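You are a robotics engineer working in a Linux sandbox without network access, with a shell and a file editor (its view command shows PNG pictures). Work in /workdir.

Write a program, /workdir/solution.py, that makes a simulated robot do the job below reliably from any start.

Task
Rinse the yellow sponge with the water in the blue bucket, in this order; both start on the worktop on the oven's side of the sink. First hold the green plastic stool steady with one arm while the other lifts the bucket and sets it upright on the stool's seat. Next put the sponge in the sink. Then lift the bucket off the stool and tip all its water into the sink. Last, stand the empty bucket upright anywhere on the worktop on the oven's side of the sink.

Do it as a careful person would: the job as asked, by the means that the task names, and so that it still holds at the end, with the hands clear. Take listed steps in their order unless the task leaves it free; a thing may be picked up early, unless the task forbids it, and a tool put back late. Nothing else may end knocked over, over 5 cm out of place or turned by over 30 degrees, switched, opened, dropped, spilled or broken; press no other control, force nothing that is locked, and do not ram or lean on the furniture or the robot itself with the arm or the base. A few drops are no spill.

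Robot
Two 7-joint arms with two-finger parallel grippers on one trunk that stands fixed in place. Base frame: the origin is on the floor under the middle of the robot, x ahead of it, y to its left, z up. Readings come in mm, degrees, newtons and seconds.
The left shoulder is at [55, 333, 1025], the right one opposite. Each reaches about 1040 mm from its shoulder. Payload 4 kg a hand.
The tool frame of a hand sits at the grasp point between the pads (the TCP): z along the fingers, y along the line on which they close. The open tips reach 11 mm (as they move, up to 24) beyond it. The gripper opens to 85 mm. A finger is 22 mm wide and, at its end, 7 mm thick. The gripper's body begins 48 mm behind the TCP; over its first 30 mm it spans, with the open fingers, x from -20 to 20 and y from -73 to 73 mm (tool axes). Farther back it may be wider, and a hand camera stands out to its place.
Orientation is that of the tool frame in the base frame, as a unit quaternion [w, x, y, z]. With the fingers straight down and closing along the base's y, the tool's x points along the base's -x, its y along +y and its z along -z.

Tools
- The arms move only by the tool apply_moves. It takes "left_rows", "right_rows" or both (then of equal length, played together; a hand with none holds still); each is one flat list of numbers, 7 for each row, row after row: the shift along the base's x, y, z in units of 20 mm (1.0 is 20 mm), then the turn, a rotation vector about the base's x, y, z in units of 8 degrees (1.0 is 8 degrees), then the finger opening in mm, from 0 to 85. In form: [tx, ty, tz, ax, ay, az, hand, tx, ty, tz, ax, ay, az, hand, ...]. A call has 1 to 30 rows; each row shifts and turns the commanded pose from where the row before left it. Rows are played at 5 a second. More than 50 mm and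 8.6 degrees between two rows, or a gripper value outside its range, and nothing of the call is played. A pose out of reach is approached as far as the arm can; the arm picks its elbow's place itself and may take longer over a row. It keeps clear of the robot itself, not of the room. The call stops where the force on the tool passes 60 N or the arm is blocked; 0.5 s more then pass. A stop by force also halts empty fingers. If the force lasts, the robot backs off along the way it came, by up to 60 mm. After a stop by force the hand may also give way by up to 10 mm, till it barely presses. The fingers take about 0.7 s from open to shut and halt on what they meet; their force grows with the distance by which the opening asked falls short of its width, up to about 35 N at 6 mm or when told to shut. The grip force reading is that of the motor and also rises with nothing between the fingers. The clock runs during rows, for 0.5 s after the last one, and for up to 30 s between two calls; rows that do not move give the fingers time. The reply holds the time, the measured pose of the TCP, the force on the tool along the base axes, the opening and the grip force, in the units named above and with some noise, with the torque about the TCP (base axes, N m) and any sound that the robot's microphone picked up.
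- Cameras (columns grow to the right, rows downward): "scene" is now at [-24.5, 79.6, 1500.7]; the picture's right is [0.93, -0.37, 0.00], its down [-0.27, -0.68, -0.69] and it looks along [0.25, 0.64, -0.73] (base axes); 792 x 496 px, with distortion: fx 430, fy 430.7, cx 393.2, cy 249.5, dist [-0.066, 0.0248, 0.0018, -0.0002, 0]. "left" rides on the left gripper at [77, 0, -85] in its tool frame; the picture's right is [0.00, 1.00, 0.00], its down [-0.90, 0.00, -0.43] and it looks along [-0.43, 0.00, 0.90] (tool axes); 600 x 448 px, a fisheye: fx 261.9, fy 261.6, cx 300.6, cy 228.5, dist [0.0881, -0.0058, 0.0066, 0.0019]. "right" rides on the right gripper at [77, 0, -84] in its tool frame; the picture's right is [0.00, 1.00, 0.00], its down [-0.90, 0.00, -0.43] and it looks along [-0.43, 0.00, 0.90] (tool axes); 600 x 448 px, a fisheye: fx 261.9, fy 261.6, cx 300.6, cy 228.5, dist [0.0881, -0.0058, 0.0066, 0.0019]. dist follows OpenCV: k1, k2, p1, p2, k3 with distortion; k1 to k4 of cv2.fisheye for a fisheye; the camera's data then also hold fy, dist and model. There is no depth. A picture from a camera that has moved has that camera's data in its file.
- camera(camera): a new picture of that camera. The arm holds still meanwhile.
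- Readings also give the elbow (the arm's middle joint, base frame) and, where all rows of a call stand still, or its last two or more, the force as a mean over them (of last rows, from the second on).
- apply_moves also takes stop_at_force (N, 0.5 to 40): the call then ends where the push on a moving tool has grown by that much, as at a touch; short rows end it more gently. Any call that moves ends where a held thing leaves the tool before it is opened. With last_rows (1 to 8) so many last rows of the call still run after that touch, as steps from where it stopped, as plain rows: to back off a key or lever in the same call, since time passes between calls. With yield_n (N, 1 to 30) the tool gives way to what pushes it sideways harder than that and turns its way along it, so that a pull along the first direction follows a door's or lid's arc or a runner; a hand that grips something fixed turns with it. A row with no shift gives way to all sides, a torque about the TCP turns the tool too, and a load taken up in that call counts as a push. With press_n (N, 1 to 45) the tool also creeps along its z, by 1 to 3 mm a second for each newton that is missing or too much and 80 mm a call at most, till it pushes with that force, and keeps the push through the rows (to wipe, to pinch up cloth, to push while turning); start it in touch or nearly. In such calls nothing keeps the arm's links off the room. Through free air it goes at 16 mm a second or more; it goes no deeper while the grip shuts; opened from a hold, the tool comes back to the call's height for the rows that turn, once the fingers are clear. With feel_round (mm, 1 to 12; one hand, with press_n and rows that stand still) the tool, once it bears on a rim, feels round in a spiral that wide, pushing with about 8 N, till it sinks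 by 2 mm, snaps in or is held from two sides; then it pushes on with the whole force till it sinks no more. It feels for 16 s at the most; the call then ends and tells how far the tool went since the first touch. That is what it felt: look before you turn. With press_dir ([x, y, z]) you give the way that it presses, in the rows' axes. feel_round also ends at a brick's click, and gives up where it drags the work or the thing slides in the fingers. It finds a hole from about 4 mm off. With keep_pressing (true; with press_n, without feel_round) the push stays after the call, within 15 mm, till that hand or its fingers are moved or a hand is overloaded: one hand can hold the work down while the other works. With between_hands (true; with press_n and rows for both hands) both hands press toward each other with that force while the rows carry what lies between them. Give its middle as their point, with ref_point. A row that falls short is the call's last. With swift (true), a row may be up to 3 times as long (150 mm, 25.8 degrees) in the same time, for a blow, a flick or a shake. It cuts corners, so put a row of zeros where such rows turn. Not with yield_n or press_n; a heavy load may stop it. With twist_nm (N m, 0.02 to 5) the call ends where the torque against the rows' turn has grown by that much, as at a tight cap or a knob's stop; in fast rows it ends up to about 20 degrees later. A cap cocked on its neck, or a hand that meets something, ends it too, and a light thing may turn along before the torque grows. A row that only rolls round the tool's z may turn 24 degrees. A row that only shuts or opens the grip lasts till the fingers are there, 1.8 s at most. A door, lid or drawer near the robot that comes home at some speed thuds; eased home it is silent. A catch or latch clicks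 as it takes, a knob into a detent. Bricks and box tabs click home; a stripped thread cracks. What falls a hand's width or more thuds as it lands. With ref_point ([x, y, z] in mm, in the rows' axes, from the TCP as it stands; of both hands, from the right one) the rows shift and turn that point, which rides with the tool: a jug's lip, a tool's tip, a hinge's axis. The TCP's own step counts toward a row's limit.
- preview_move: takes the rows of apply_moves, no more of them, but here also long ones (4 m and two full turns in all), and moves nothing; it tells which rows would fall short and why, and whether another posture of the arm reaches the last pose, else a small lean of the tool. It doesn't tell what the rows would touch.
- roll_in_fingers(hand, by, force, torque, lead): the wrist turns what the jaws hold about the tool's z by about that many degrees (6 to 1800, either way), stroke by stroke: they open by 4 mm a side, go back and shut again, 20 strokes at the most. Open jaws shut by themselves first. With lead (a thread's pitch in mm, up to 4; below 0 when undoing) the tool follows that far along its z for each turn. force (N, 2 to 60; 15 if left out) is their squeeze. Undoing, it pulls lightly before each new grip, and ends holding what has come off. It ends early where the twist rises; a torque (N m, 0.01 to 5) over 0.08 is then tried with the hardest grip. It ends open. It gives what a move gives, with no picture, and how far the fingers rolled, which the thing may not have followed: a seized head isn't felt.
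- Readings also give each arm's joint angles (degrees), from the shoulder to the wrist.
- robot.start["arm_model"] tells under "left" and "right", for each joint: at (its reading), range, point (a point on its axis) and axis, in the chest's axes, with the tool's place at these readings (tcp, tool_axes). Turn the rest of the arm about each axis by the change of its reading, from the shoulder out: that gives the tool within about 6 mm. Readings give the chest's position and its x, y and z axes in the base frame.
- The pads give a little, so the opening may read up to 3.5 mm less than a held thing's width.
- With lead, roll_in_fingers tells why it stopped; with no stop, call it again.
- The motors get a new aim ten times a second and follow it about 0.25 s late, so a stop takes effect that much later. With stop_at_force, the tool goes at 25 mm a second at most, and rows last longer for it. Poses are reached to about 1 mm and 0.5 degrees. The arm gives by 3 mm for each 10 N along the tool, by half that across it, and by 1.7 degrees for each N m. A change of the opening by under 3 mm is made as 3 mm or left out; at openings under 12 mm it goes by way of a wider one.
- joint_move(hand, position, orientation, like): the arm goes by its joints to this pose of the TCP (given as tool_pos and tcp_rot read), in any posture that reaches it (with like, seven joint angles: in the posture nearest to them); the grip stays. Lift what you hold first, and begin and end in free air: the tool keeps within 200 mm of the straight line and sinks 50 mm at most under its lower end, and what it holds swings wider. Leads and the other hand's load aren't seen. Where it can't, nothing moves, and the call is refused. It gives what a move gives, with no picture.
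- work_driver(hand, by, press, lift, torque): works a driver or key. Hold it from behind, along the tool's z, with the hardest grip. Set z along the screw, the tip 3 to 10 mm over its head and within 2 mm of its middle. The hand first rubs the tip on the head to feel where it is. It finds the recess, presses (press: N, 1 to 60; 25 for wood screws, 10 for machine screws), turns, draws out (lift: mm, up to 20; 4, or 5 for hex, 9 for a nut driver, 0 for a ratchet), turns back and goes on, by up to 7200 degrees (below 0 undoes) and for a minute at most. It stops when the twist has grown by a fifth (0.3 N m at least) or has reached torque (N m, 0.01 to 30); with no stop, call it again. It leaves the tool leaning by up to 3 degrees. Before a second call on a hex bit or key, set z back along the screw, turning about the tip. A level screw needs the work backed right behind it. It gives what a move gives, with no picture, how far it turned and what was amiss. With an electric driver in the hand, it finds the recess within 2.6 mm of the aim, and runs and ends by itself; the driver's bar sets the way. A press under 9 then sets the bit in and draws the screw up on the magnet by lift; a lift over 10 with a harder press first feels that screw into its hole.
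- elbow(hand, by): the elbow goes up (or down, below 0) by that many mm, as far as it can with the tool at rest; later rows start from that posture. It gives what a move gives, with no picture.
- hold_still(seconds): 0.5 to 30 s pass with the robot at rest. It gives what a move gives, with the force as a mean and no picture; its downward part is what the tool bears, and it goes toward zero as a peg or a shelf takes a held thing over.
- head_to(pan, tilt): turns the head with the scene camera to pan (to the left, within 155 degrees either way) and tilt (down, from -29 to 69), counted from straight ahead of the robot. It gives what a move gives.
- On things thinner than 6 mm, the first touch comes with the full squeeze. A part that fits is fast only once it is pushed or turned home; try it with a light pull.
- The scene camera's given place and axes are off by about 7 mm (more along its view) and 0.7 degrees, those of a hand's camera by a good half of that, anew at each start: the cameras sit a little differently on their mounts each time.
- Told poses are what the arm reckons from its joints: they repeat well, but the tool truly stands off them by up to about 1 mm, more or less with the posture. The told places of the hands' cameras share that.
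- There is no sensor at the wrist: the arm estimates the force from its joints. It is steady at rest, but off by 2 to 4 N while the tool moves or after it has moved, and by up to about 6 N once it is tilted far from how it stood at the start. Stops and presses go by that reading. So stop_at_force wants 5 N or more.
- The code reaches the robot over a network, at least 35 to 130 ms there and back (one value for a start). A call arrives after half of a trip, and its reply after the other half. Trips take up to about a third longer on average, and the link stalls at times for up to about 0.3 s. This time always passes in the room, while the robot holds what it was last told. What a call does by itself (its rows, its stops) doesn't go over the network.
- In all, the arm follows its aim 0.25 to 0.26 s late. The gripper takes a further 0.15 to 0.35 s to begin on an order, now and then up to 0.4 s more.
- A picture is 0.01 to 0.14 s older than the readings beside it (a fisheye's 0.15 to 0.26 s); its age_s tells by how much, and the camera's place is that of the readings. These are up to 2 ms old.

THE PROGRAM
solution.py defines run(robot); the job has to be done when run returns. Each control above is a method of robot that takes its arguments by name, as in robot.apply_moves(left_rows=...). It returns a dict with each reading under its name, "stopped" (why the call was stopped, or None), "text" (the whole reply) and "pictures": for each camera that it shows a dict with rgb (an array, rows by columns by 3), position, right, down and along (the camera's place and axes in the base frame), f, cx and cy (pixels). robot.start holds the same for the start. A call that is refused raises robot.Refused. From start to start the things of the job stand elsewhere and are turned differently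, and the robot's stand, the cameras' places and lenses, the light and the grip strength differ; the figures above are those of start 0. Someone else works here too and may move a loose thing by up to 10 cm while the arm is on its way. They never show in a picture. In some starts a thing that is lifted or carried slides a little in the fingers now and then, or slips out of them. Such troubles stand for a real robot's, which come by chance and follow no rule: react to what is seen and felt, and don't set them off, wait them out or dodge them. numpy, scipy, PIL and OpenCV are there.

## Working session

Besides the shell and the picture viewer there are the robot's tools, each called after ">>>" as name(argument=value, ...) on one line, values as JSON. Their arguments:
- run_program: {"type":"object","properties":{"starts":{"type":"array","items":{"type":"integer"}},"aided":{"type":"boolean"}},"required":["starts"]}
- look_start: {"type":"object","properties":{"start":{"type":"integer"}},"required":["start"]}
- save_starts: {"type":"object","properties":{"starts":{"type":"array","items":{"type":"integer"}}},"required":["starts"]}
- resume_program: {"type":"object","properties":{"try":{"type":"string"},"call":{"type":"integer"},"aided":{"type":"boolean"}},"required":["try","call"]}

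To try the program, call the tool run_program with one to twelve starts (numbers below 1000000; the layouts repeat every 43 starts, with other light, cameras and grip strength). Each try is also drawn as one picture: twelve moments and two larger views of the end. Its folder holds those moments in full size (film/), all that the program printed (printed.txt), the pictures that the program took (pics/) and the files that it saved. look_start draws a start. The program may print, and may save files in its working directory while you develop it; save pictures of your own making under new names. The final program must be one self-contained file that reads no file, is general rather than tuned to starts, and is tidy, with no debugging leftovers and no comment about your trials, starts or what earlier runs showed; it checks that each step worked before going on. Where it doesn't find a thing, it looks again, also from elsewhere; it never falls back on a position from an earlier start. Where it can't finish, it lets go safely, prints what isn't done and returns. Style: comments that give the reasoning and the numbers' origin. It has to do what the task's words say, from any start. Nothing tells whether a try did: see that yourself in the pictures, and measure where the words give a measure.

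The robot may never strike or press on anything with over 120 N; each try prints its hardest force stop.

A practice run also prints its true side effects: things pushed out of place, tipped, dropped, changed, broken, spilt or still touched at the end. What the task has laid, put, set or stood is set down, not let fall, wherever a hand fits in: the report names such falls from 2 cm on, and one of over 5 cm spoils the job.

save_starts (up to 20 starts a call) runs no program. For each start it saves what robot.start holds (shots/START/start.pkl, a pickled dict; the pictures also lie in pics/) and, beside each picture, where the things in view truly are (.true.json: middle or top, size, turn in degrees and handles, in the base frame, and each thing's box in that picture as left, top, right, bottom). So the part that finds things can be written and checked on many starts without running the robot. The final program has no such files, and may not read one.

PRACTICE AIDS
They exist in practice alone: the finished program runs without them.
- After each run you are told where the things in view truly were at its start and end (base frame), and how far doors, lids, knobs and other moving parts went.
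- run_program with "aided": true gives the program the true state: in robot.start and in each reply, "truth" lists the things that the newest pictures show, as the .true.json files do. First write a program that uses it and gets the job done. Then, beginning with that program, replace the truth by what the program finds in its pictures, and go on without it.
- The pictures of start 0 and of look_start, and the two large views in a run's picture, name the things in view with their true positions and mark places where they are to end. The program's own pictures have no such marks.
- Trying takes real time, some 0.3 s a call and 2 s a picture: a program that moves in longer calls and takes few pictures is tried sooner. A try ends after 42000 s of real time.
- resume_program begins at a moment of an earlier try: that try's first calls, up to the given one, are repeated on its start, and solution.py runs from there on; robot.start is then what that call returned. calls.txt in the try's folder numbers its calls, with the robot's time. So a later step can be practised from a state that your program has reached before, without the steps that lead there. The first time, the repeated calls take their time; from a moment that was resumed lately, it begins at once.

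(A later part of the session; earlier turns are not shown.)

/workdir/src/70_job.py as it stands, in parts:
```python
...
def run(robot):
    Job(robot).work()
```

```bash
cd /workdir && ls && wc -l src/*.py && cat src/70_job.py
```

```text
aided.py
build.sh
dbg.py
dev.py
e1.py
e2.py
e3.py
e4.py
e5.py
e6.py
ed.py
geo.py
kin.py
mkset.py
mont.py
ov.py
pics
rect.py
runs
set
shots
solution.py
src
start0
t1.py
t10.py
t11.py
t12.py
t13.py
t14.py
t15.py
t16.py
t17.py
t18.py
t19.py
t2.py
t20.py
t21.py
t22.py
t23.py
t24.py
t25.py
t26.py
t27.py
t28.py
t29.py
t3.py
t30.py
t31.py
t32.py
t33.py
t34.py
t35.py
t36.py
t37.py
t38.py
t39.py
t4.py
t40.py
t5.py
t6.py
t7.py
t8.py
t9.py
tab.py
tab2.py
v
x1.py
x2.py
x3.py
x4.py
x5.py
x6.py
x7.py
x8.py
xbase.py
xlib.py
   220 src/10_arms.py
   251 src/20_room.py
   172 src/30_search.py
   507 src/40_plans.py
   156 src/50_body.py
   356 src/60_sight.py
   145 src/65_eyes.py
   372 src/70_job.py
  2179 total


# ----------------------------------------------------------------------------
# The job. Every step begins by looking, so that it can be tried again from
# whatever state a hitch has left.
# ----------------------------------------------------------------------------
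def best_of(options, what):
    """The first of the options, which come best first."""
    for option in options:
        return option
    raise Hitch(f"no way was found to {what}")


class Job:
    TRIES = 6
    GUARD = 14      # N: well over the 6 N by which the force estimate may stray
    NUDGE = 25      # mm by which a stroke may be shifted without planning anew; it has up to 40 of room

    def __init__(self, robot):
        self.body = Body(robot)
        self.scene, self.eyes = self.body.scene, Eyes(self.body)
        self.ways_out = {}      # for an arm at a thing: its stroke, the stages that lead away, the opening
        self.carried = None     # the arm and the grip that hold the bucket
        self.doubted = {}       # the measured places of things that the last look did not bear out
        self.stool_home = None  # where the stool stood, if it had to be drawn aside
        self.regrips = 0        # how often the bucket was set down again because it slid
        self.relayed = self.poured = False

    def work(self):
        steps = [("find the sink", self.eyes.survey),
                 ("set the bucket on the held stool", self.bucket_to_stool),
                 ("put the sponge in the sink", self.sponge_to_sink),
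                 ("tip the water into the sink and stand the bucket on the worktop", self.empty_bucket),
                 ("leave the stool where it stood", self.stool_back)]
        for index, (_, step) in enumerate(steps):
            if not self.persist(step):
                print("Not done: " + "; ".join(text for text, _ in steps[index:]) + ".")
                return
        print("Done.")

    def persist(self, step):
        """Try a step till it works, with the hands free after each try; tells whether it did."""
        vain_searches = 0
        for _ in range(self.TRIES):
            try:
                step()
                return True
            except (Hitch, self.body.robot.Refused) as hitch:
                print(f"Hitch: {hitch}.")
                vain_searches += isinstance(hitch, Unseen)
            if not any(self.let_go() for _ in range(2)) or vain_searches == 2:
                break
        return False

    # --- Going to things and leaving them ---
    def approach(self, arm, stroke, name, opening):
        """Go to the start of a stroke and look again; gives the stroke fitted to where the thing is now."""
        space, view = Mover(self.scene, arm, 85).swept(stroke.q), None
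        if other_arm(arm) not in self.ways_out:
            self.body.make_way(other_arm(arm), space)
        self.body.grip(arm, opening)
        if not self.body.travel_empty(arm, stroke.q[0]):
            raise Hitch(f"no route leads to the {name}")
        if name == "stool":     # this hand would see it only from the side, so the other one looks from above
            view = self.eyes.look_closely(name, self.eyes.targets(name)[0], [other_arm(arm)], reserved=space)
        before, now = getattr(self.scene, name), self.eyes.recheck(name, view or self.eyes.take(arm.name))
        fitted = now and stroke._replace(p=now.to_base(before.to_local(stroke.p)),
                                         R=rot_z(now.yaw - before.yaw) @ stroke.R)
        if now and length(fitted.p[1] - stroke.p[1]) < self.NUDGE and abs(now.yaw - before.yaw) < 12 * DEG:
            if name != "stool":     # two looks at the stool differ by about as much as either is off
                stroke = fitted
                self.body.reach(arm, stroke, 0)
        elif name not in self.doubted or self.doubted[name].gap(before) > 15:
            # Two measurements that agree count for more than this partial view.
            self.doubted[name] = before
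            if now and now.gap(before) < 150:
                self.scene.put(name, now, self.scene.height(name))
            raise Hitch(f"the {name} does not show where it was")
        self.ways_out[arm] = stroke, [0], opening
        return stroke

    def withdraw(self, arm):
        stroke, stages, opening = self.ways_out.pop(arm)
        self.body.grip(arm, opening)
        for stage in stages:
            self.body.reach(arm, stroke, stage)
        self.body.grip(arm, 85)

    def let_go(self):
        """Stand the bucket down if it is still in the hand, then take both hands away; tells whether that worked."""
        try:
            if self.carried and self.holds_bucket():
                self.stand_bucket_somewhere()
            for arm in list(self.ways_out)[::-1]:
                self.withdraw(arm)
            for arm in ARMS.values():
                self.body.grip(arm, 85)
        except (Hitch, self.body.robot.Refused) as hitch:
            print(f"Hitch in letting go: {hitch}.")
            return False
        return True

    # --- The bucket ---
    def holds_bucket(self):
        """The pinched wall reads 6 mm or more. If it has gone, it is taken to stand where it was let fall."""
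        arm, grip = self.carried
        self.body.weight(arm)
        if self.body.width(arm) > 2.5:
            return True
        p, R = self.body.pose(arm)
        self.carried, self.scene.bucket = None, grip.standing(p, R)
        self.ways_out[arm] = Stroke(0, 0, [self.scene.q[arm.name]], [p + 30 * UP], [R]), [], 85
        return False

    def pinch_wall(self, arm):
        """The wall reads 7 to 12 mm. Jaws that halt wider are on the bail's wire too, which is firm enough
        up to 25 mm, or they have snagged with a pad off the wall; a little higher up, they shut properly."""
        if self.body.grip(arm, 0) > 13:
            self.body.grip(arm, 36)
            self.body.shift(arm, 3 * UP)
        if not 2.5 < self.body.grip(arm, 0) < 30:
            raise Hitch("the jaws are not on the bucket's wall")

    def lift_bucket(self, chain):
        arm, body = chain.arm, self.body
        stroke = self.approach(arm, chain.strokes[0], "bucket", 60)
        if not body.reach(arm, stroke, 1, guard=self.GUARD) and length(body.pose(arm)[0] - stroke.p[1]) > 5:
            raise Hitch("the fingers met the bucket's rim")
        self.pinch_wall(arm)
        del self.ways_out[arm]
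        self.carried = arm, chain.grip
        free = all(body.reach(arm, stroke, stage) for stage in (2, 3, 4))
        if not (self.holds_bucket() and free):
            raise Hitch("the bucket did not come up")
        if self.regrips < 2:
            # Sagging in a firm grip, the foot hangs 15 mm lower than it left the ground. If it touches
            # well above that, the wall is sliding out of the jaws, and it is safer to take it anew.
            firm = body.reach(arm, stroke, 3, 25 * UP, guard=7)
            body.reach(arm, stroke, 4)
            if not firm:
                self.regrips += 1
                raise Hitch("the bucket slides in the jaws")

    def set_bucket_down(self, stroke, z, route=None):
        """Put the far edge of its foot down and roll it upright, by feel: it may have slid in the jaws."""
        (arm, grip), body = self.carried, self.body
        if not body.travel(grip.carrier(self.scene, arm), stroke.q[-1], route):
            raise Hitch("no route leads to the bucket's place")
        if not self.holds_bucket():
            raise Hitch("the bucket slipped out")
        body.reach(arm, stroke, 3, -12 * UP, guard=7)
        slide = np.clip(body.pose(arm)[0][2] - stroke.p[3][2], 0, 35)
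        # A foot right under the hand cannot give way to it. With each mm of slide the bucket hangs a third
        # of a degree steeper and its foot 2.8 mm nearer, so the hand first draws back by that much.
        back = unit((stroke.p[1] - grip.standing(stroke.p[1], stroke.R[1]).origin) * [1, 1, 0])
        for stage, way in ((3, UP + 2.8 * back), (2, UP + 2.8 * back), (1, UP)):
            jams = 0
            while not body.reach(arm, stroke, stage, slide * way, guard=18):
                jams += 1
                if jams > 6 or not self.holds_bucket():
                    raise Hitch("the bucket jammed or slipped out as it was rolled upright")
                body.shift(arm, 15 * back)
                slide += 3
        for _ in range(5):      # till the hand sinks no more: then the whole foot bears
            height = body.pose(arm)[0][2]
            if body.reach(arm, stroke, 1, -8 * UP, guard=self.GUARD) or height - body.pose(arm)[0][2] < 3:
                break
        self.carried = None
        self.scene.put("bucket", grip.standing(*body.pose(arm)), z)
        self.ways_out[arm] = stroke, [0], 60
        self.withdraw(arm)

    def stand_bucket_somewhere(self):
        """On the worktop or on the stool, whichever it hangs nearer to and the arm can get to as it holds it."""
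        arm, grip = self.carried
        now, grounds = self.scene.q[arm.name], [(worktop_landings, WORKTOP_Z), (seat_landings, SEAT_Z)]
        for family, z in grounds[::1 if self.body.pose(arm)[0][2] > WORKTOP_Z else -1]:
            for stroke in sorted(family(self.scene, arm, grip, np.sign(now[5])),
                                 key=lambda stroke: 0.01 * sweep(stroke.q[-1], now) - stroke.score)[:4]:
                route = find_route(grip.carrier(self.scene, arm), now, stroke.q[-1])
                if route:
                    return self.set_bucket_down(stroke, z, route)
        raise Hitch("no place for the bucket is within reach")

    def confirm_bucket(self, z, where):
        self.eyes.measure("bucket")
        if self.scene.bucket_z != z:
            raise Hitch(f"the bucket does not stand on the {where}")

    # --- First: hold the stool, and set the bucket on it ---
    def take_leg(self, arm, stroke):
        stroke = self.approach(arm, stroke, "stool", 85)
        if not (self.body.reach(arm, stroke, 2, guard=self.GUARD) and 35 < self.body.grip(arm, 0) < 62):
            raise Hitch("the jaws are not on the stool's leg")      # which is 51 mm wide there

    def hold_stool(self, hold):
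        arm, body = hold.arm, self.body
        if not hold.pressing:
            return self.take_leg(arm, hold.stroke)
        stroke = self.approach(arm, hold.stroke, "stool", 0)
        if body.reach(arm, stroke, -1, guard=8) and body.reach(arm, stroke, -1, -20 * UP, guard=8):
            raise Hitch("the fingertips did not meet the seat")
        body.rows(arm, np.zeros((10, 6)), press_n=12, press_dir=[0, 0, -1], keep_pressing=True)
        if body.weight(arm) > -6:
            raise Hitch("the fingertips do not bear on the seat")

    def draw_stool(self, draw):
        """It slides at 2 N, but its feet may catch. Wherever it stops, the fingers leave the leg straight back."""
        arm, stroke = draw.arm, draw.stroke
        self.stool_home = self.stool_home or self.scene.stool
        self.take_leg(arm, stroke)
        any(self.body.reach(arm, stroke, 3, guard=20) for _ in range(3))
        p = self.body.pose(arm)[0]
        left_over = p - stroke.p[3]
        self.scene.stool = Place(*(self.scene.stool.origin + p - stroke.p[2])[:2], self.scene.stool.yaw)
        self.ways_out[arm] = stroke._replace(p=stroke.p + left_over), [5], 85
        self.withdraw(arm)
        self.eyes.measure("stool")

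    def relay_bucket(self):
        self.relayed = True
        self.eyes.measure("sponge")     # so as not to stand the bucket on it
        chain, routes = best_of(bucket_relays(self.scene), "bring the bucket within the other arm's reach")
        self.body.make_way(other_arm(chain.arm), chain_space(self.scene, chain, routes))
        self.lift_bucket(chain)
        self.set_bucket_down(chain.strokes[1], WORKTOP_Z, routes[0])
        self.confirm_bucket(WORKTOP_Z, "worktop")

    def workable_hold(self):
        """The best way to hold the stool. Only if there is no safe one, the stool or the bucket is moved first."""
        for attempt in range(4):
            holds = stool_holds(self.scene)
            if attempt == 3 or (holds and holds[0].ease > 0):
                break
            draw = next(easing_draws(self.scene), None)
            if draw:
                self.draw_stool(draw)
            elif holds or self.relayed:
                break
            else:
                self.relay_bucket()
        return best_of(holds, "hold the stool and bring the bucket")

    def bucket_to_stool(self):
        self.eyes.measure("bucket")
        if self.scene.bucket_z == SEAT_Z:
            return
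        self.eyes.measure("stool")
        hold = self.workable_hold()
        self.hold_stool(hold)
        chain, routes = next(routed(self.scene, [hold.chain]), None) or best_of(
            routed(self.scene, stool_chains(self.scene, hold.chain.arm)), "bring the bucket")
        self.lift_bucket(chain)
        self.set_bucket_down(chain.strokes[1], SEAT_Z, routes[0])
        self.withdraw(hold.arm)
        self.confirm_bucket(SEAT_Z, "stool")

    # --- Next: the sponge ---
    def drag_sponge(self):
        drag = best_of(sponge_drags(self.scene), "reach the sponge")
        arm, body = drag.arm, self.body
        stroke = self.approach(arm, drag.stroke, "sponge", 85)      # half-shut jaws would hide it
        self.ways_out[arm] = stroke, [0], DRAG_OPENING
        body.grip(arm, DRAG_OPENING)
        if not body.reach(arm, stroke, 1, guard=self.GUARD):        # the dent takes 5 N
            raise Hitch("the fingertips met something firmer than the sponge")
        self.ways_out[arm] = stroke, [3], DRAG_OPENING
        body.reach(arm, stroke, 2, (body.pose(arm)[0][2] - stroke.p[1][2]) * UP, guard=20)
        self.scene.sponge = Place(*(self.scene.sponge.origin + stroke.p[2] - stroke.p[1])[:2], self.scene.sponge.yaw)
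        self.withdraw(arm)
        self.eyes.measure("sponge")

    def sponge_to_sink(self):
        scene, body = self.scene, self.body
        self.eyes.measure("sponge")
        if scene.sponge_z == SINK_FLOOR_Z:
            return
        pour = best_of(pour_chains(scene), "pour")
        aim = stream_point(pour.grip, pour.strokes[1])
        for drags in range(4):
            chains = sponge_chains(scene, aim)
            if (chains and chains[0].score > 5) or drags == 3:
                break
            self.drag_sponge()
        chain, routes = best_of(routed(scene, chains, alone=True), "carry the sponge")
        arm, grip, landing = chain.arm, chain.grip, chain.strokes[1]
        body.make_way(other_arm(arm), chain_space(scene, chain, routes))
        pick = self.approach(arm, chain.strokes[0], "sponge", grip.OPENING)
        if not body.reach(arm, pick, 1, guard=self.GUARD):
            raise Hitch("the fingers met the sponge's top")
        body.grip(arm, grip.squeeze)
        in_hand = self.eyes.sponge_share(arm)
        body.reach(arm, pick, 2)
        # Left lying, it would shrink to a third in the hand's picture.
        if self.eyes.sponge_share(arm) <= 0.5 * in_hand:
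            raise Hitch("the sponge did not come up")
        self.ways_out[arm] = pick, [], grip.OPENING
        if not body.travel(grip.carrier(scene, arm), landing.q[0], routes[0]):
            body.reach(arm, pick, 1, guard=8)
            raise Hitch("no route leads to the sink")
        self.ways_out[arm] = landing, [1, 0], grip.OPENING
        if body.reach(arm, landing, 1, guard=self.GUARD):
            body.reach(arm, landing, 2, -3 * UP, guard=7)
        self.withdraw(arm)
        scene.put("sponge", Place(*landing.p[2][:2]), SINK_FLOOR_Z)
        self.eyes.measure("sponge")
        if scene.sponge_z != SINK_FLOOR_Z:
            raise Hitch("the sponge is not in the sink")

    # --- Then: tip the water over it, and stand the bucket on the worktop ---
    def tip_to(self, stroke, stage):
        """Go on to a stage of the pour and wait till the bucket gets no lighter; tells whether it got there.

        The wrist is near its strength: it may lag, and so stop the move, till some water has run.
        """
        arm, body = self.carried[0], self.body
        for _ in range(2):
            free, weights = body.swing(arm, stroke.q[stage]), [np.inf, body.weight(arm)]
            while stage in POUR_WET and weights[-2] - weights[-1] > 0.15 and len(weights) < 20:
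                weights.append(body.weight(arm, 2.5))
            if free:
                break
        return free

    def pour(self, stroke, route):
        (arm, grip), body = self.carried, self.body
        if not body.travel(grip.carrier(self.scene, arm), stroke.q[0], route):
            raise Hitch("no route leads to the sink")
        if not self.holds_bucket():
            raise Hitch("the bucket slipped out")
        widest = body.width(arm) + 6        # pried jaws widen by 0.5 mm for each degree that the bucket lags
        for stage in range(1, len(stroke.q)):
            if not (self.tip_to(stroke, stage) and body.width(arm) < widest):
                break
        else:
            self.poured = body.is_at(arm, stroke.p[-1], stroke.R[-1])
        for earlier in range(stage - 1, -1, -1):
            if earlier not in POUR_PROPPED:
                body.move_joints(arm, stroke.q[earlier])
        if not self.poured:
            raise Hitch("the bucket was not emptied")

    def empty_bucket(self):
        scene = self.scene
        self.eyes.measure("bucket")
        if not (self.poured and scene.bucket_z == WORKTOP_Z):
            chain, routes = best_of(routed(scene, pour_chains(scene, scene.sponge.origin), alone=True), "pour")
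            self.body.make_way(other_arm(chain.arm), chain_space(scene, chain, routes))
            self.lift_bucket(chain)
            self.pour(chain.strokes[1], routes[0])
            self.set_bucket_down(chain.strokes[2], WORKTOP_Z, routes[1])
            self.confirm_bucket(WORKTOP_Z, "worktop")

    def stool_back(self):
        """If it was drawn aside. With the errors of two looks, 25 mm and 12 degrees stay inside 50 and 30."""
        scene, home = self.scene, self.stool_home
        if home is None:
            return
        self.eyes.measure("stool")
        for attempt in range(4):
            askew = wrap(home.yaw - scene.stool.yaw, np.pi / 2)
            if scene.stool.gap(home) < 25 and abs(askew) < 12 * DEG:
                return
            if attempt == 3:
                raise Hitch("the stool is not back in its place")
            # Aim 8 mm further from the cupboards, which it may have touched.
            aim = Place(*(home.origin - 8 * scene.kitchen.axes[:, 1])[:2], scene.stool.yaw + askew)
            self.draw_stool(best_of(stool_draws(scene, aim), "put the stool back"))


def run(robot):
    Job(robot).work()
```

```bash
cd /workdir; cat dbg.py; cat build.sh; ls runs | tail -20; ls tries 2>/dev/null | tail
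```

```text
# ---- practice-only logging ----
import time as _time, builtins as _b
_file = open("log.txt", "w", buffering=1)
def print(*a):
    _b.print(*a, file=_file)
    if isinstance(a[0], str) and a[0].startswith(("Hitch", "Done", "Not done", "Letting")): _b.print(*a)
_T = {}
def _truth(body):
    T = {t["name"]: t for t in body.readings.get("truth") or []}
    _T.update(T); return T
def _fmt(a): return np.round(np.asarray(a, float)).astype(int).tolist()
def _log(body, tag, arm=None):
    r = body.readings; T = _truth(body)
    s = "%6.1f #%d %s" % (r["clock"], getattr(body, "_n", 0), tag)
    if arm: s += " F %s w %.1f q %s" % (r[arm.name + "_ft_force"], r[arm.name + "_width"], _fmt(body.scene.q[arm.name] / DEG))
    if "bucket" in T: s += " | b %s y%d t%d" % (_fmt(T["bucket"]["centre"]), T["bucket"]["yaw"] - 90, T["bucket"]["tilt"])
    if "plastic stool" in T: s += " st %s %d" % (_fmt(T["plastic stool"]["centre"][:2]), T["plastic stool"]["yaw"])
    if "sponge" in T: s += " sp %s" % _fmt(T["sponge"]["centre"])
    print(s)
def _wrap(owner, name, after):
    f = getattr(owner, name) if not isinstance(owner, dict) else owner[name]
    def g(*a, **k):
        t = _time.process_time(); out = f(*a, **k); after(out, _time.process_time() - t, *a, **k); return out
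    owner.__setitem__(name, g) if isinstance(owner, dict) else setattr(owner, name, g)
_call = Body.call
def _dbg_call(self, control, **a):
    self._n = getattr(self, "_n", 0) + 1
    try: r = _call(self, control, **a)
    except Exception as e:
        self._n -= 1; print("      REFUSED", control, str(e)[:150]); raise
    _truth(self)
    odd = [l for l in r["text"].split("\n") if any(w in l for w in ("sound", "hear", "thud", "short", "left the"))]
    if (r["stopped"] and "stop_at_force" not in a) or odd: print("      #%d %s STOPPED %s %s" % (self._n, control, r["stopped"], odd))
    return r
Body.call = _dbg_call
def _err(name, place):
    t = _T.get({"stool": "plastic stool"}.get(name, name))
    if place is None: return "None"
    s = "%s y%d" % (_fmt(place.origin[:2]), place.yaw / DEG)
    if t:
        s += " err %s" % _fmt(place.origin[:2] - t["centre"][:2])
        if name == "bucket": s += " %d" % (wrap(place.yaw - (t["yaw"] - 90) * DEG) / DEG)
        if name == "stool": s += " %d" % (wrap(place.yaw - t["yaw"] * DEG, np.pi / 2) / DEG)
    return s
def _kit(e):
    k = e.scene.kitchen; t = _T.get("sink bowl inside")
    print("   kitchen", _fmt(k.origin[:2]), round(k.yaw / DEG, 1), t and ("err", _fmt(k.origin[:2] - t["top"][:2])))
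_wrap(Eyes, "survey", lambda o, t, e: (_kit(e), print("   bucket", _err("bucket", e.scene.bucket), "stool", _err("stool", e.scene.stool))))
_wrap(Eyes, "sharpen_kitchen", lambda o, t, e, v: _kit(e))
_fs = find_standing
_fits = []
def find_standing(*a):
    global _last
    _last = f = _fs(*a); _fits.append(f); return f
def _lastfit():
    s = " ".join("[h%d seen %d stray %.2f firm %d]" % (f.shape.height, *f[1:4]) for f in _fits if f); _fits.clear(); return s
_wrap(Eyes, "sight", lambda o, t, e, n, v: print("   #%d sight" % getattr(e.body, "_n", 0), n, "hand" if v[-1].on_hand else "head", o, _err(n, getattr(e.scene, n)) if o else _err(n, _last and _last.place), e.scene.height(n), _lastfit()))
_wrap(Eyes, "recheck", lambda o, t, e, n, a: print("   #%d recheck" % e.body._n, n, _err(n, o), _lastfit()))
_wrap(Eyes, "measure", lambda o, t, e, n: _log(e.body, "measured %s %s" % (n, _err(n, getattr(e.scene, n)))))
_wrap(Eyes, "sponge_share", lambda o, t, e, a: _log(e.body, "yellow %.3f" % o, a))
_wrap(globals(), "likeliest_heading", lambda o, t, e: print("   heading %d lead %.1f" % (o[0] / DEG, o[1])))
def _chain(c): return "%s sc %d rooms %s scores %s grip %s" % (c.arm.name, c.score, _fmt([s.room for s in c.strokes]), _fmt([s.score for s in c.strokes]), RIM_GRIPS.index(c.grip) if c.grip in RIM_GRIPS else (round(np.arcsin(-(TOOL_DOWN @ c.grip.axes)[2, 0]) / DEG), _fmt(c.grip.point)))
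_wrap(globals(), "stool_holds", lambda o, t, *a: print("   PLAN hold %.0fs" % t, o and (o[0].arm.name, "press" if o[0].pressing else "leg", round(o[0].stroke.room), "ease %d" % o[0].ease, _chain(o[0].chain))))
_wrap(globals(), "stool_draws", lambda o, t, sc, pl: print("   PLAN draw %.0fs" % t, _fmt(pl.origin - sc.stool.origin), o and (o[0].arm.name, round(o[0].stroke.room))))
_wrap(globals(), "pour_chains", lambda o, t, *a: print("   PLAN pour %.0fs" % t, o and _chain(o[0])))
_wrap(globals(), "sponge_chains", lambda o, t, *a: print("   PLAN sponge %.0fs" % t, o and _chain(o[0])))
_wrap(globals(), "sponge_drags", lambda o, t, *a: print("   PLAN drag %.0fs" % t, o and (o[0].arm.name, round(o[0].stroke.room), _fmt(o[0].stroke.p[2] - o[0].stroke.p[1]))))
_wrap(Body, "reach", lambda o, t, b, arm, s, k, shift=0.0, **kw: _log(b, " reach %d %s %s off %s" % (k, kw.get("guard", ""), "free" if o else "TOUCH", _fmt(b.pose(arm)[0] - s.p[k])), arm))
_wrap(Body, "move_joints", lambda o, t, b, arm, q: o or _log(b, " STRAYED want %s" % _fmt(q / DEG), arm))
def _route(o, t, m, *a, **k):
    if o is None: print("   no route %.0fs" % t)
    elif m.level is not None and len(a) > 2:
        r = m.rooms(np.concatenate([np.linspace(x, y, 12) for x, y in zip(o, o[1:])]))
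        print("   carry route %d stops, rooms min %s ends %s %s %.0fs" % (len(o), _fmt(r.min(0)), _fmt(r[0]), _fmt(r[-1]), t))
_wrap(globals(), "find_route", _route)
_wrap(Body, "weight", lambda o, t, b, arm, *a: _log(b, " weight %.1f" % o, arm))
_grip = Body.grip
def _dbg_grip(self, arm, opening):
    new = opening != self.scene.opening[arm.name]; w = _grip(self, arm, opening)
    if new and opening < 60: _log(self, " grip %d" % opening, arm)
    return w
Body.grip = _dbg_grip
for _n in ("hold_stool", "lift_bucket", "set_bucket_down", "pour", "drag_sponge", "let_go", "draw_stool", "relay_bucket"):
    _wrap(Job, _n, lambda o, t, j, *a, _n=_n: _log(j.body, "== " + _n))

_is_at = Body.is_at
def _dbg_is_at(self, arm, p, R):
    ok = _is_at(self, arm, p, R)
    if not ok:
        P, Q = self.pose(arm)
        _log(self, " NOT AT off %s %.1f deg T %s stopped %s | %s" % (_fmt(P - p), Rotation.from_matrix(Q @ R.T).magnitude() / DEG, self.readings[arm.name + "_torque"], self.readings["stopped"], self.readings["text"].split("\n")[0][:300]), arm)
    return ok
Body.is_at = _dbg_is_at
#!/bin/bash
cd /workdir
if [ "$1" = final ]; then cat src/*.py > solution.py; else cat src/*.py dbg.py > solution.py; fi
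python3 -c "import ast;ast.parse(open('solution.py').read())" && wc -l solution.py
025_start78
025_start81
025_start85
026_start57
027_start57
028_start57
029_start57
030_start57
031_start130
031_start141
031_start143
031_start153
031_start154
031_start155
031_start157
031_start162
031_start163
031_start165
031_start168
031_start169
```

```bash
cd /workdir
cat src/50_body.py; grep -n "def set_bucket_down" -A 32 v/src_ctx8/70_job.py
```

```text
# ----------------------------------------------------------------------------
# Moving the robot.
# ----------------------------------------------------------------------------
class Hitch(Exception):
    """A step did not work."""


class Unseen(Hitch):
    """A thing was looked for from several places, in vain."""


class Body:
    """The robot's controls in terms of poses and postures; keeps the scene's arms up to date."""

    def __init__(self, robot):
        self.robot, self.readings = robot, {}
        self.scene = Scene({}, {name: 85 for name in ARMS})
        self._note(robot.start)

    def _note(self, reply):
        self.readings.update(reply)
        for name in ARMS:
            self.scene.q[name] = np.array(self.readings[name + "_joint angles"]) * DEG
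        return reply

    def call(self, control, **arguments):
        return self._note(getattr(self.robot, control)(**arguments))

    def pose(self, arm):
        w, x, y, z = self.readings[arm.name + "_tcp_rot"]
        return np.array(self.readings[arm.name + "_tool_pos"]), Rotation.from_quat([x, y, z, w]).as_matrix()

    def width(self, arm):
        return self.readings[arm.name + "_width"]

    def weight(self, arm, seconds=0.6):
        """What the hand bears, in N; below zero if it presses down."""
        return -self.call("hold_still", seconds=seconds)[arm.name + "_ft_force"][2]

    def rows(self, arm, rows, **options):
        flat = [float(value) for row in rows for value in (*row, self.scene.opening[arm.name])]
        return self.call("apply_moves", **{arm.name + "_rows": flat}, **options)

    def grip(self, arm, opening):
        """Open or shut the jaws; gives the width at which they come to rest."""
        if opening != self.scene.opening[arm.name]:
            self.scene.opening[arm.name] = opening
            self.rows(arm, np.zeros((3, 6)))
        return self.width(arm)

    # --- Straight moves ---
    def glide(self, arm, positions, axes, pace=1.0, guard=None):
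        """Straight lines through tool poses, at pace times 75 mm or 15 degrees a second.

        Tells whether the way was free; a push that grows by guard newtons ends it.
        """
        p, R = self.pose(arm)
        rows, options = [], {"stop_at_force": guard} if guard else {}
        for next_p, next_R in zip(positions, axes):
            step = np.r_[(next_p - p) / 20, Rotation.from_matrix(next_R @ R.T).as_rotvec() / (8 * DEG)]
            count = int(max(length(step[:3]) / 0.75, length(step[3:]) / 0.375) / pace) + 1
            rows += [step / count] * count
            p, R = next_p, next_R
        return not any(self.rows(arm, rows[k:k + 30], **options)["stopped"] for k in range(0, len(rows), 30))

    def shift(self, arm, by):
        p, R = self.pose(arm)
        self.glide(arm, [p + by], [R])

    def is_at(self, arm, p, R):
        """Within what the arm gives under the bucket or in a firm touch."""
        now_p, now_R = self.pose(arm)
        return length(now_p - p) < 15 and Rotation.from_matrix(now_R @ R.T).magnitude() < 6 * DEG

    def reach(self, arm, stroke, stage, shift=0.0, **options):
        """Glide to a stage of a stroke; tells whether the way was free.

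        The robot picks the elbow's place itself and may run into a joint's end. Then the arm
        goes the rest of the way by its joints, in the planned posture.
        """
        p, R = stroke.p[stage] + shift, stroke.R[stage]
        for _ in range(2):
            if not self.glide(arm, [p], [R], **options):
                return False
            if self.is_at(arm, p, R):
                return True
        q = arm.like(stroke.q[stage], p, R)
        if sweep(q, self.scene.q[arm.name]) < 900:
            self.move_joints(arm, q)
        if not self.is_at(arm, p, R):
            raise Hitch(f"the {arm.name} arm fell short")
        return True

    # --- Moves by the joints ---
    def swing(self, arm, q):
        """Tells whether the way was free."""
        p, R = arm.pose(q)
        try:
            return not self.call("joint_move", hand=arm.name, position=p.tolist(), like=(q / DEG).tolist(),
                                 orientation=np.roll(Rotation.from_matrix(R).as_quat(), 1).tolist())["stopped"]
        except self.robot.Refused:      # its own planner found no way, so the tool is led along this one
            return self.glide(arm, *arm.pose(np.linspace(self.scene.q[arm.name], q, 8)[1:]))

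    def move_joints(self, arm, q):
        """Go straight to a posture; tells whether the robot settled close to it. If stopped, it backs off."""
        start = self.scene.q[arm.name]
        if sweep(start, q) > 5 and not self.swing(arm, q):
            stop = self.scene.q[arm.name]
            self.swing(arm, between(min(1, 150 / max(sweep(start, stop), 1)), stop, start))
            raise Hitch(f"the {arm.name} arm was stopped on its way")
        elbows = arm.links(np.array([self.scene.q[arm.name], q]))[3]
        return length(elbows[0] - elbows[1]) < 30 and sweep(self.scene.q[arm.name], q) < 400

    def _legs(self, arm, start, goal):
        """Cut a way where joint_move would leave it: that allows 200 mm of bulge and 50 of sag."""
        way = arm.pose(np.linspace(start, goal, 15))[0]
        bulge = length(way - np.linspace(way[0], way[-1], 15)).max()
        if bulge < 140 and way[:, 2].min() > min(way[0, 2], way[-1, 2]) - 30:
            return [goal]
        middle = (start + goal) / 2
        return self._legs(arm, start, middle) + self._legs(arm, middle, goal)

    def travel(self, mover, goal, known=None):
        """Find a route to the posture and take it; tells whether it arrived.

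        Where the robot settles on another elbow than asked, the rest of the way is checked anew.
        """
        arm = mover.arm
        for _ in range(5):
            path = find_route(mover, self.scene.q[arm.name], goal, NEEDS, known)
            if path is None:
                break
            stops = [q for a, b in zip(path, path[1:]) for q in self._legs(arm, a, b)]
            while stops and self.move_joints(arm, stops[0]):
                del stops[0]
            if self.is_at(arm, *arm.pose(goal)) and sweep(self.scene.q[arm.name], goal) < 600:
                return True
            known = stops if len(stops) > 1 else None
        return False

    def travel_empty(self, arm, goal):
        return self.travel(Mover(self.scene, arm, self.scene.opening[arm.name]), goal)

    def make_way(self, arm, reserved=None):
        """Take an empty arm well clear of everything, and of the reserved spheres."""
        scene = replace(self.scene, reserved=reserved)
        if Mover(scene, arm, scene.opening[arm.name]).room(scene.q[arm.name]) < PLENTY + 5:
            any(self.travel_empty(arm, q) for q in resting_postures(scene, arm))

    def face(self, point):
        """Turn the head to a point; its camera sits about 1500 mm up, on the mast."""
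        x, y, z = point - np.array([-50, 0, 1500])
        pan, tilt = np.arctan2(y, x) / DEG, np.arctan2(-z, np.hypot(x, y)) / DEG
        self.call("head_to", pan=float(np.clip(pan, -150, 150)), tilt=float(np.clip(tilt, -25, 68)))
123:    def set_bucket_down(self, stroke, z, route=None):
124-        """Put the far edge of its foot down and roll it upright, by feel: it may have slid in the jaws."""
125-        (arm, grip), body = self.carried, self.body
126-        if not body.travel(grip.carrier(self.scene, arm), stroke.q[-1], route):
127-            raise Hitch("no route leads to the bucket's place")
128-        if not self.holds_bucket():
129-            raise Hitch("the bucket slipped out")
130-        body.reach(arm, stroke, 3, -12 * UP, guard=7)
131-        extra = np.clip(body.pose(arm)[0][2] - stroke.p[3][2], 0, 35)
132-        for stage, share in ((2, 2), (1, 1)):       # having slid, it also hangs steeper and needs a higher arc
133-            while not body.reach(arm, stroke, stage, share * extra * UP, guard=18):
134-                extra += 6
135-                if extra > 70 or not self.holds_bucket():
136-                    raise Hitch("the bucket jammed or slipped out as it was rolled upright")
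137-        for _ in range(5):      # till the hand sinks no more: then the whole foot bears
138-            height = body.pose(arm)[0][2]
139-            if body.reach(arm, stroke, 1, -8 * UP, guard=self.GUARD) or height - body.pose(arm)[0][2] < 3:
140-                break
141-        self.carried = None
142-        self.scene.put("bucket", grip.standing(*body.pose(arm)), z)
143-        self.ways_out[arm] = stroke, [0], 60
144-        self.withdraw(arm)
145-
146-    def stand_bucket_somewhere(self):
147-        """On the worktop if the arm can get there as it holds the bucket, else on the stool."""
148-        arm, grip = self.carried
149-        now = self.scene.q[arm.name]
150-        for family, z in ((worktop_landings, WORKTOP_Z), (seat_landings, SEAT_Z)):
151-            for stroke in sorted(family(self.scene, arm, grip, np.sign(now[5])),
152-                                 key=lambda stroke: 0.01 * sweep(stroke.q[-1], now) - stroke.score)[:4]:
153-                route = find_route(grip.carrier(self.scene, arm), now, stroke.q[-1])
154-                if route:
155-                    return self.set_bucket_down(stroke, z, route)
```

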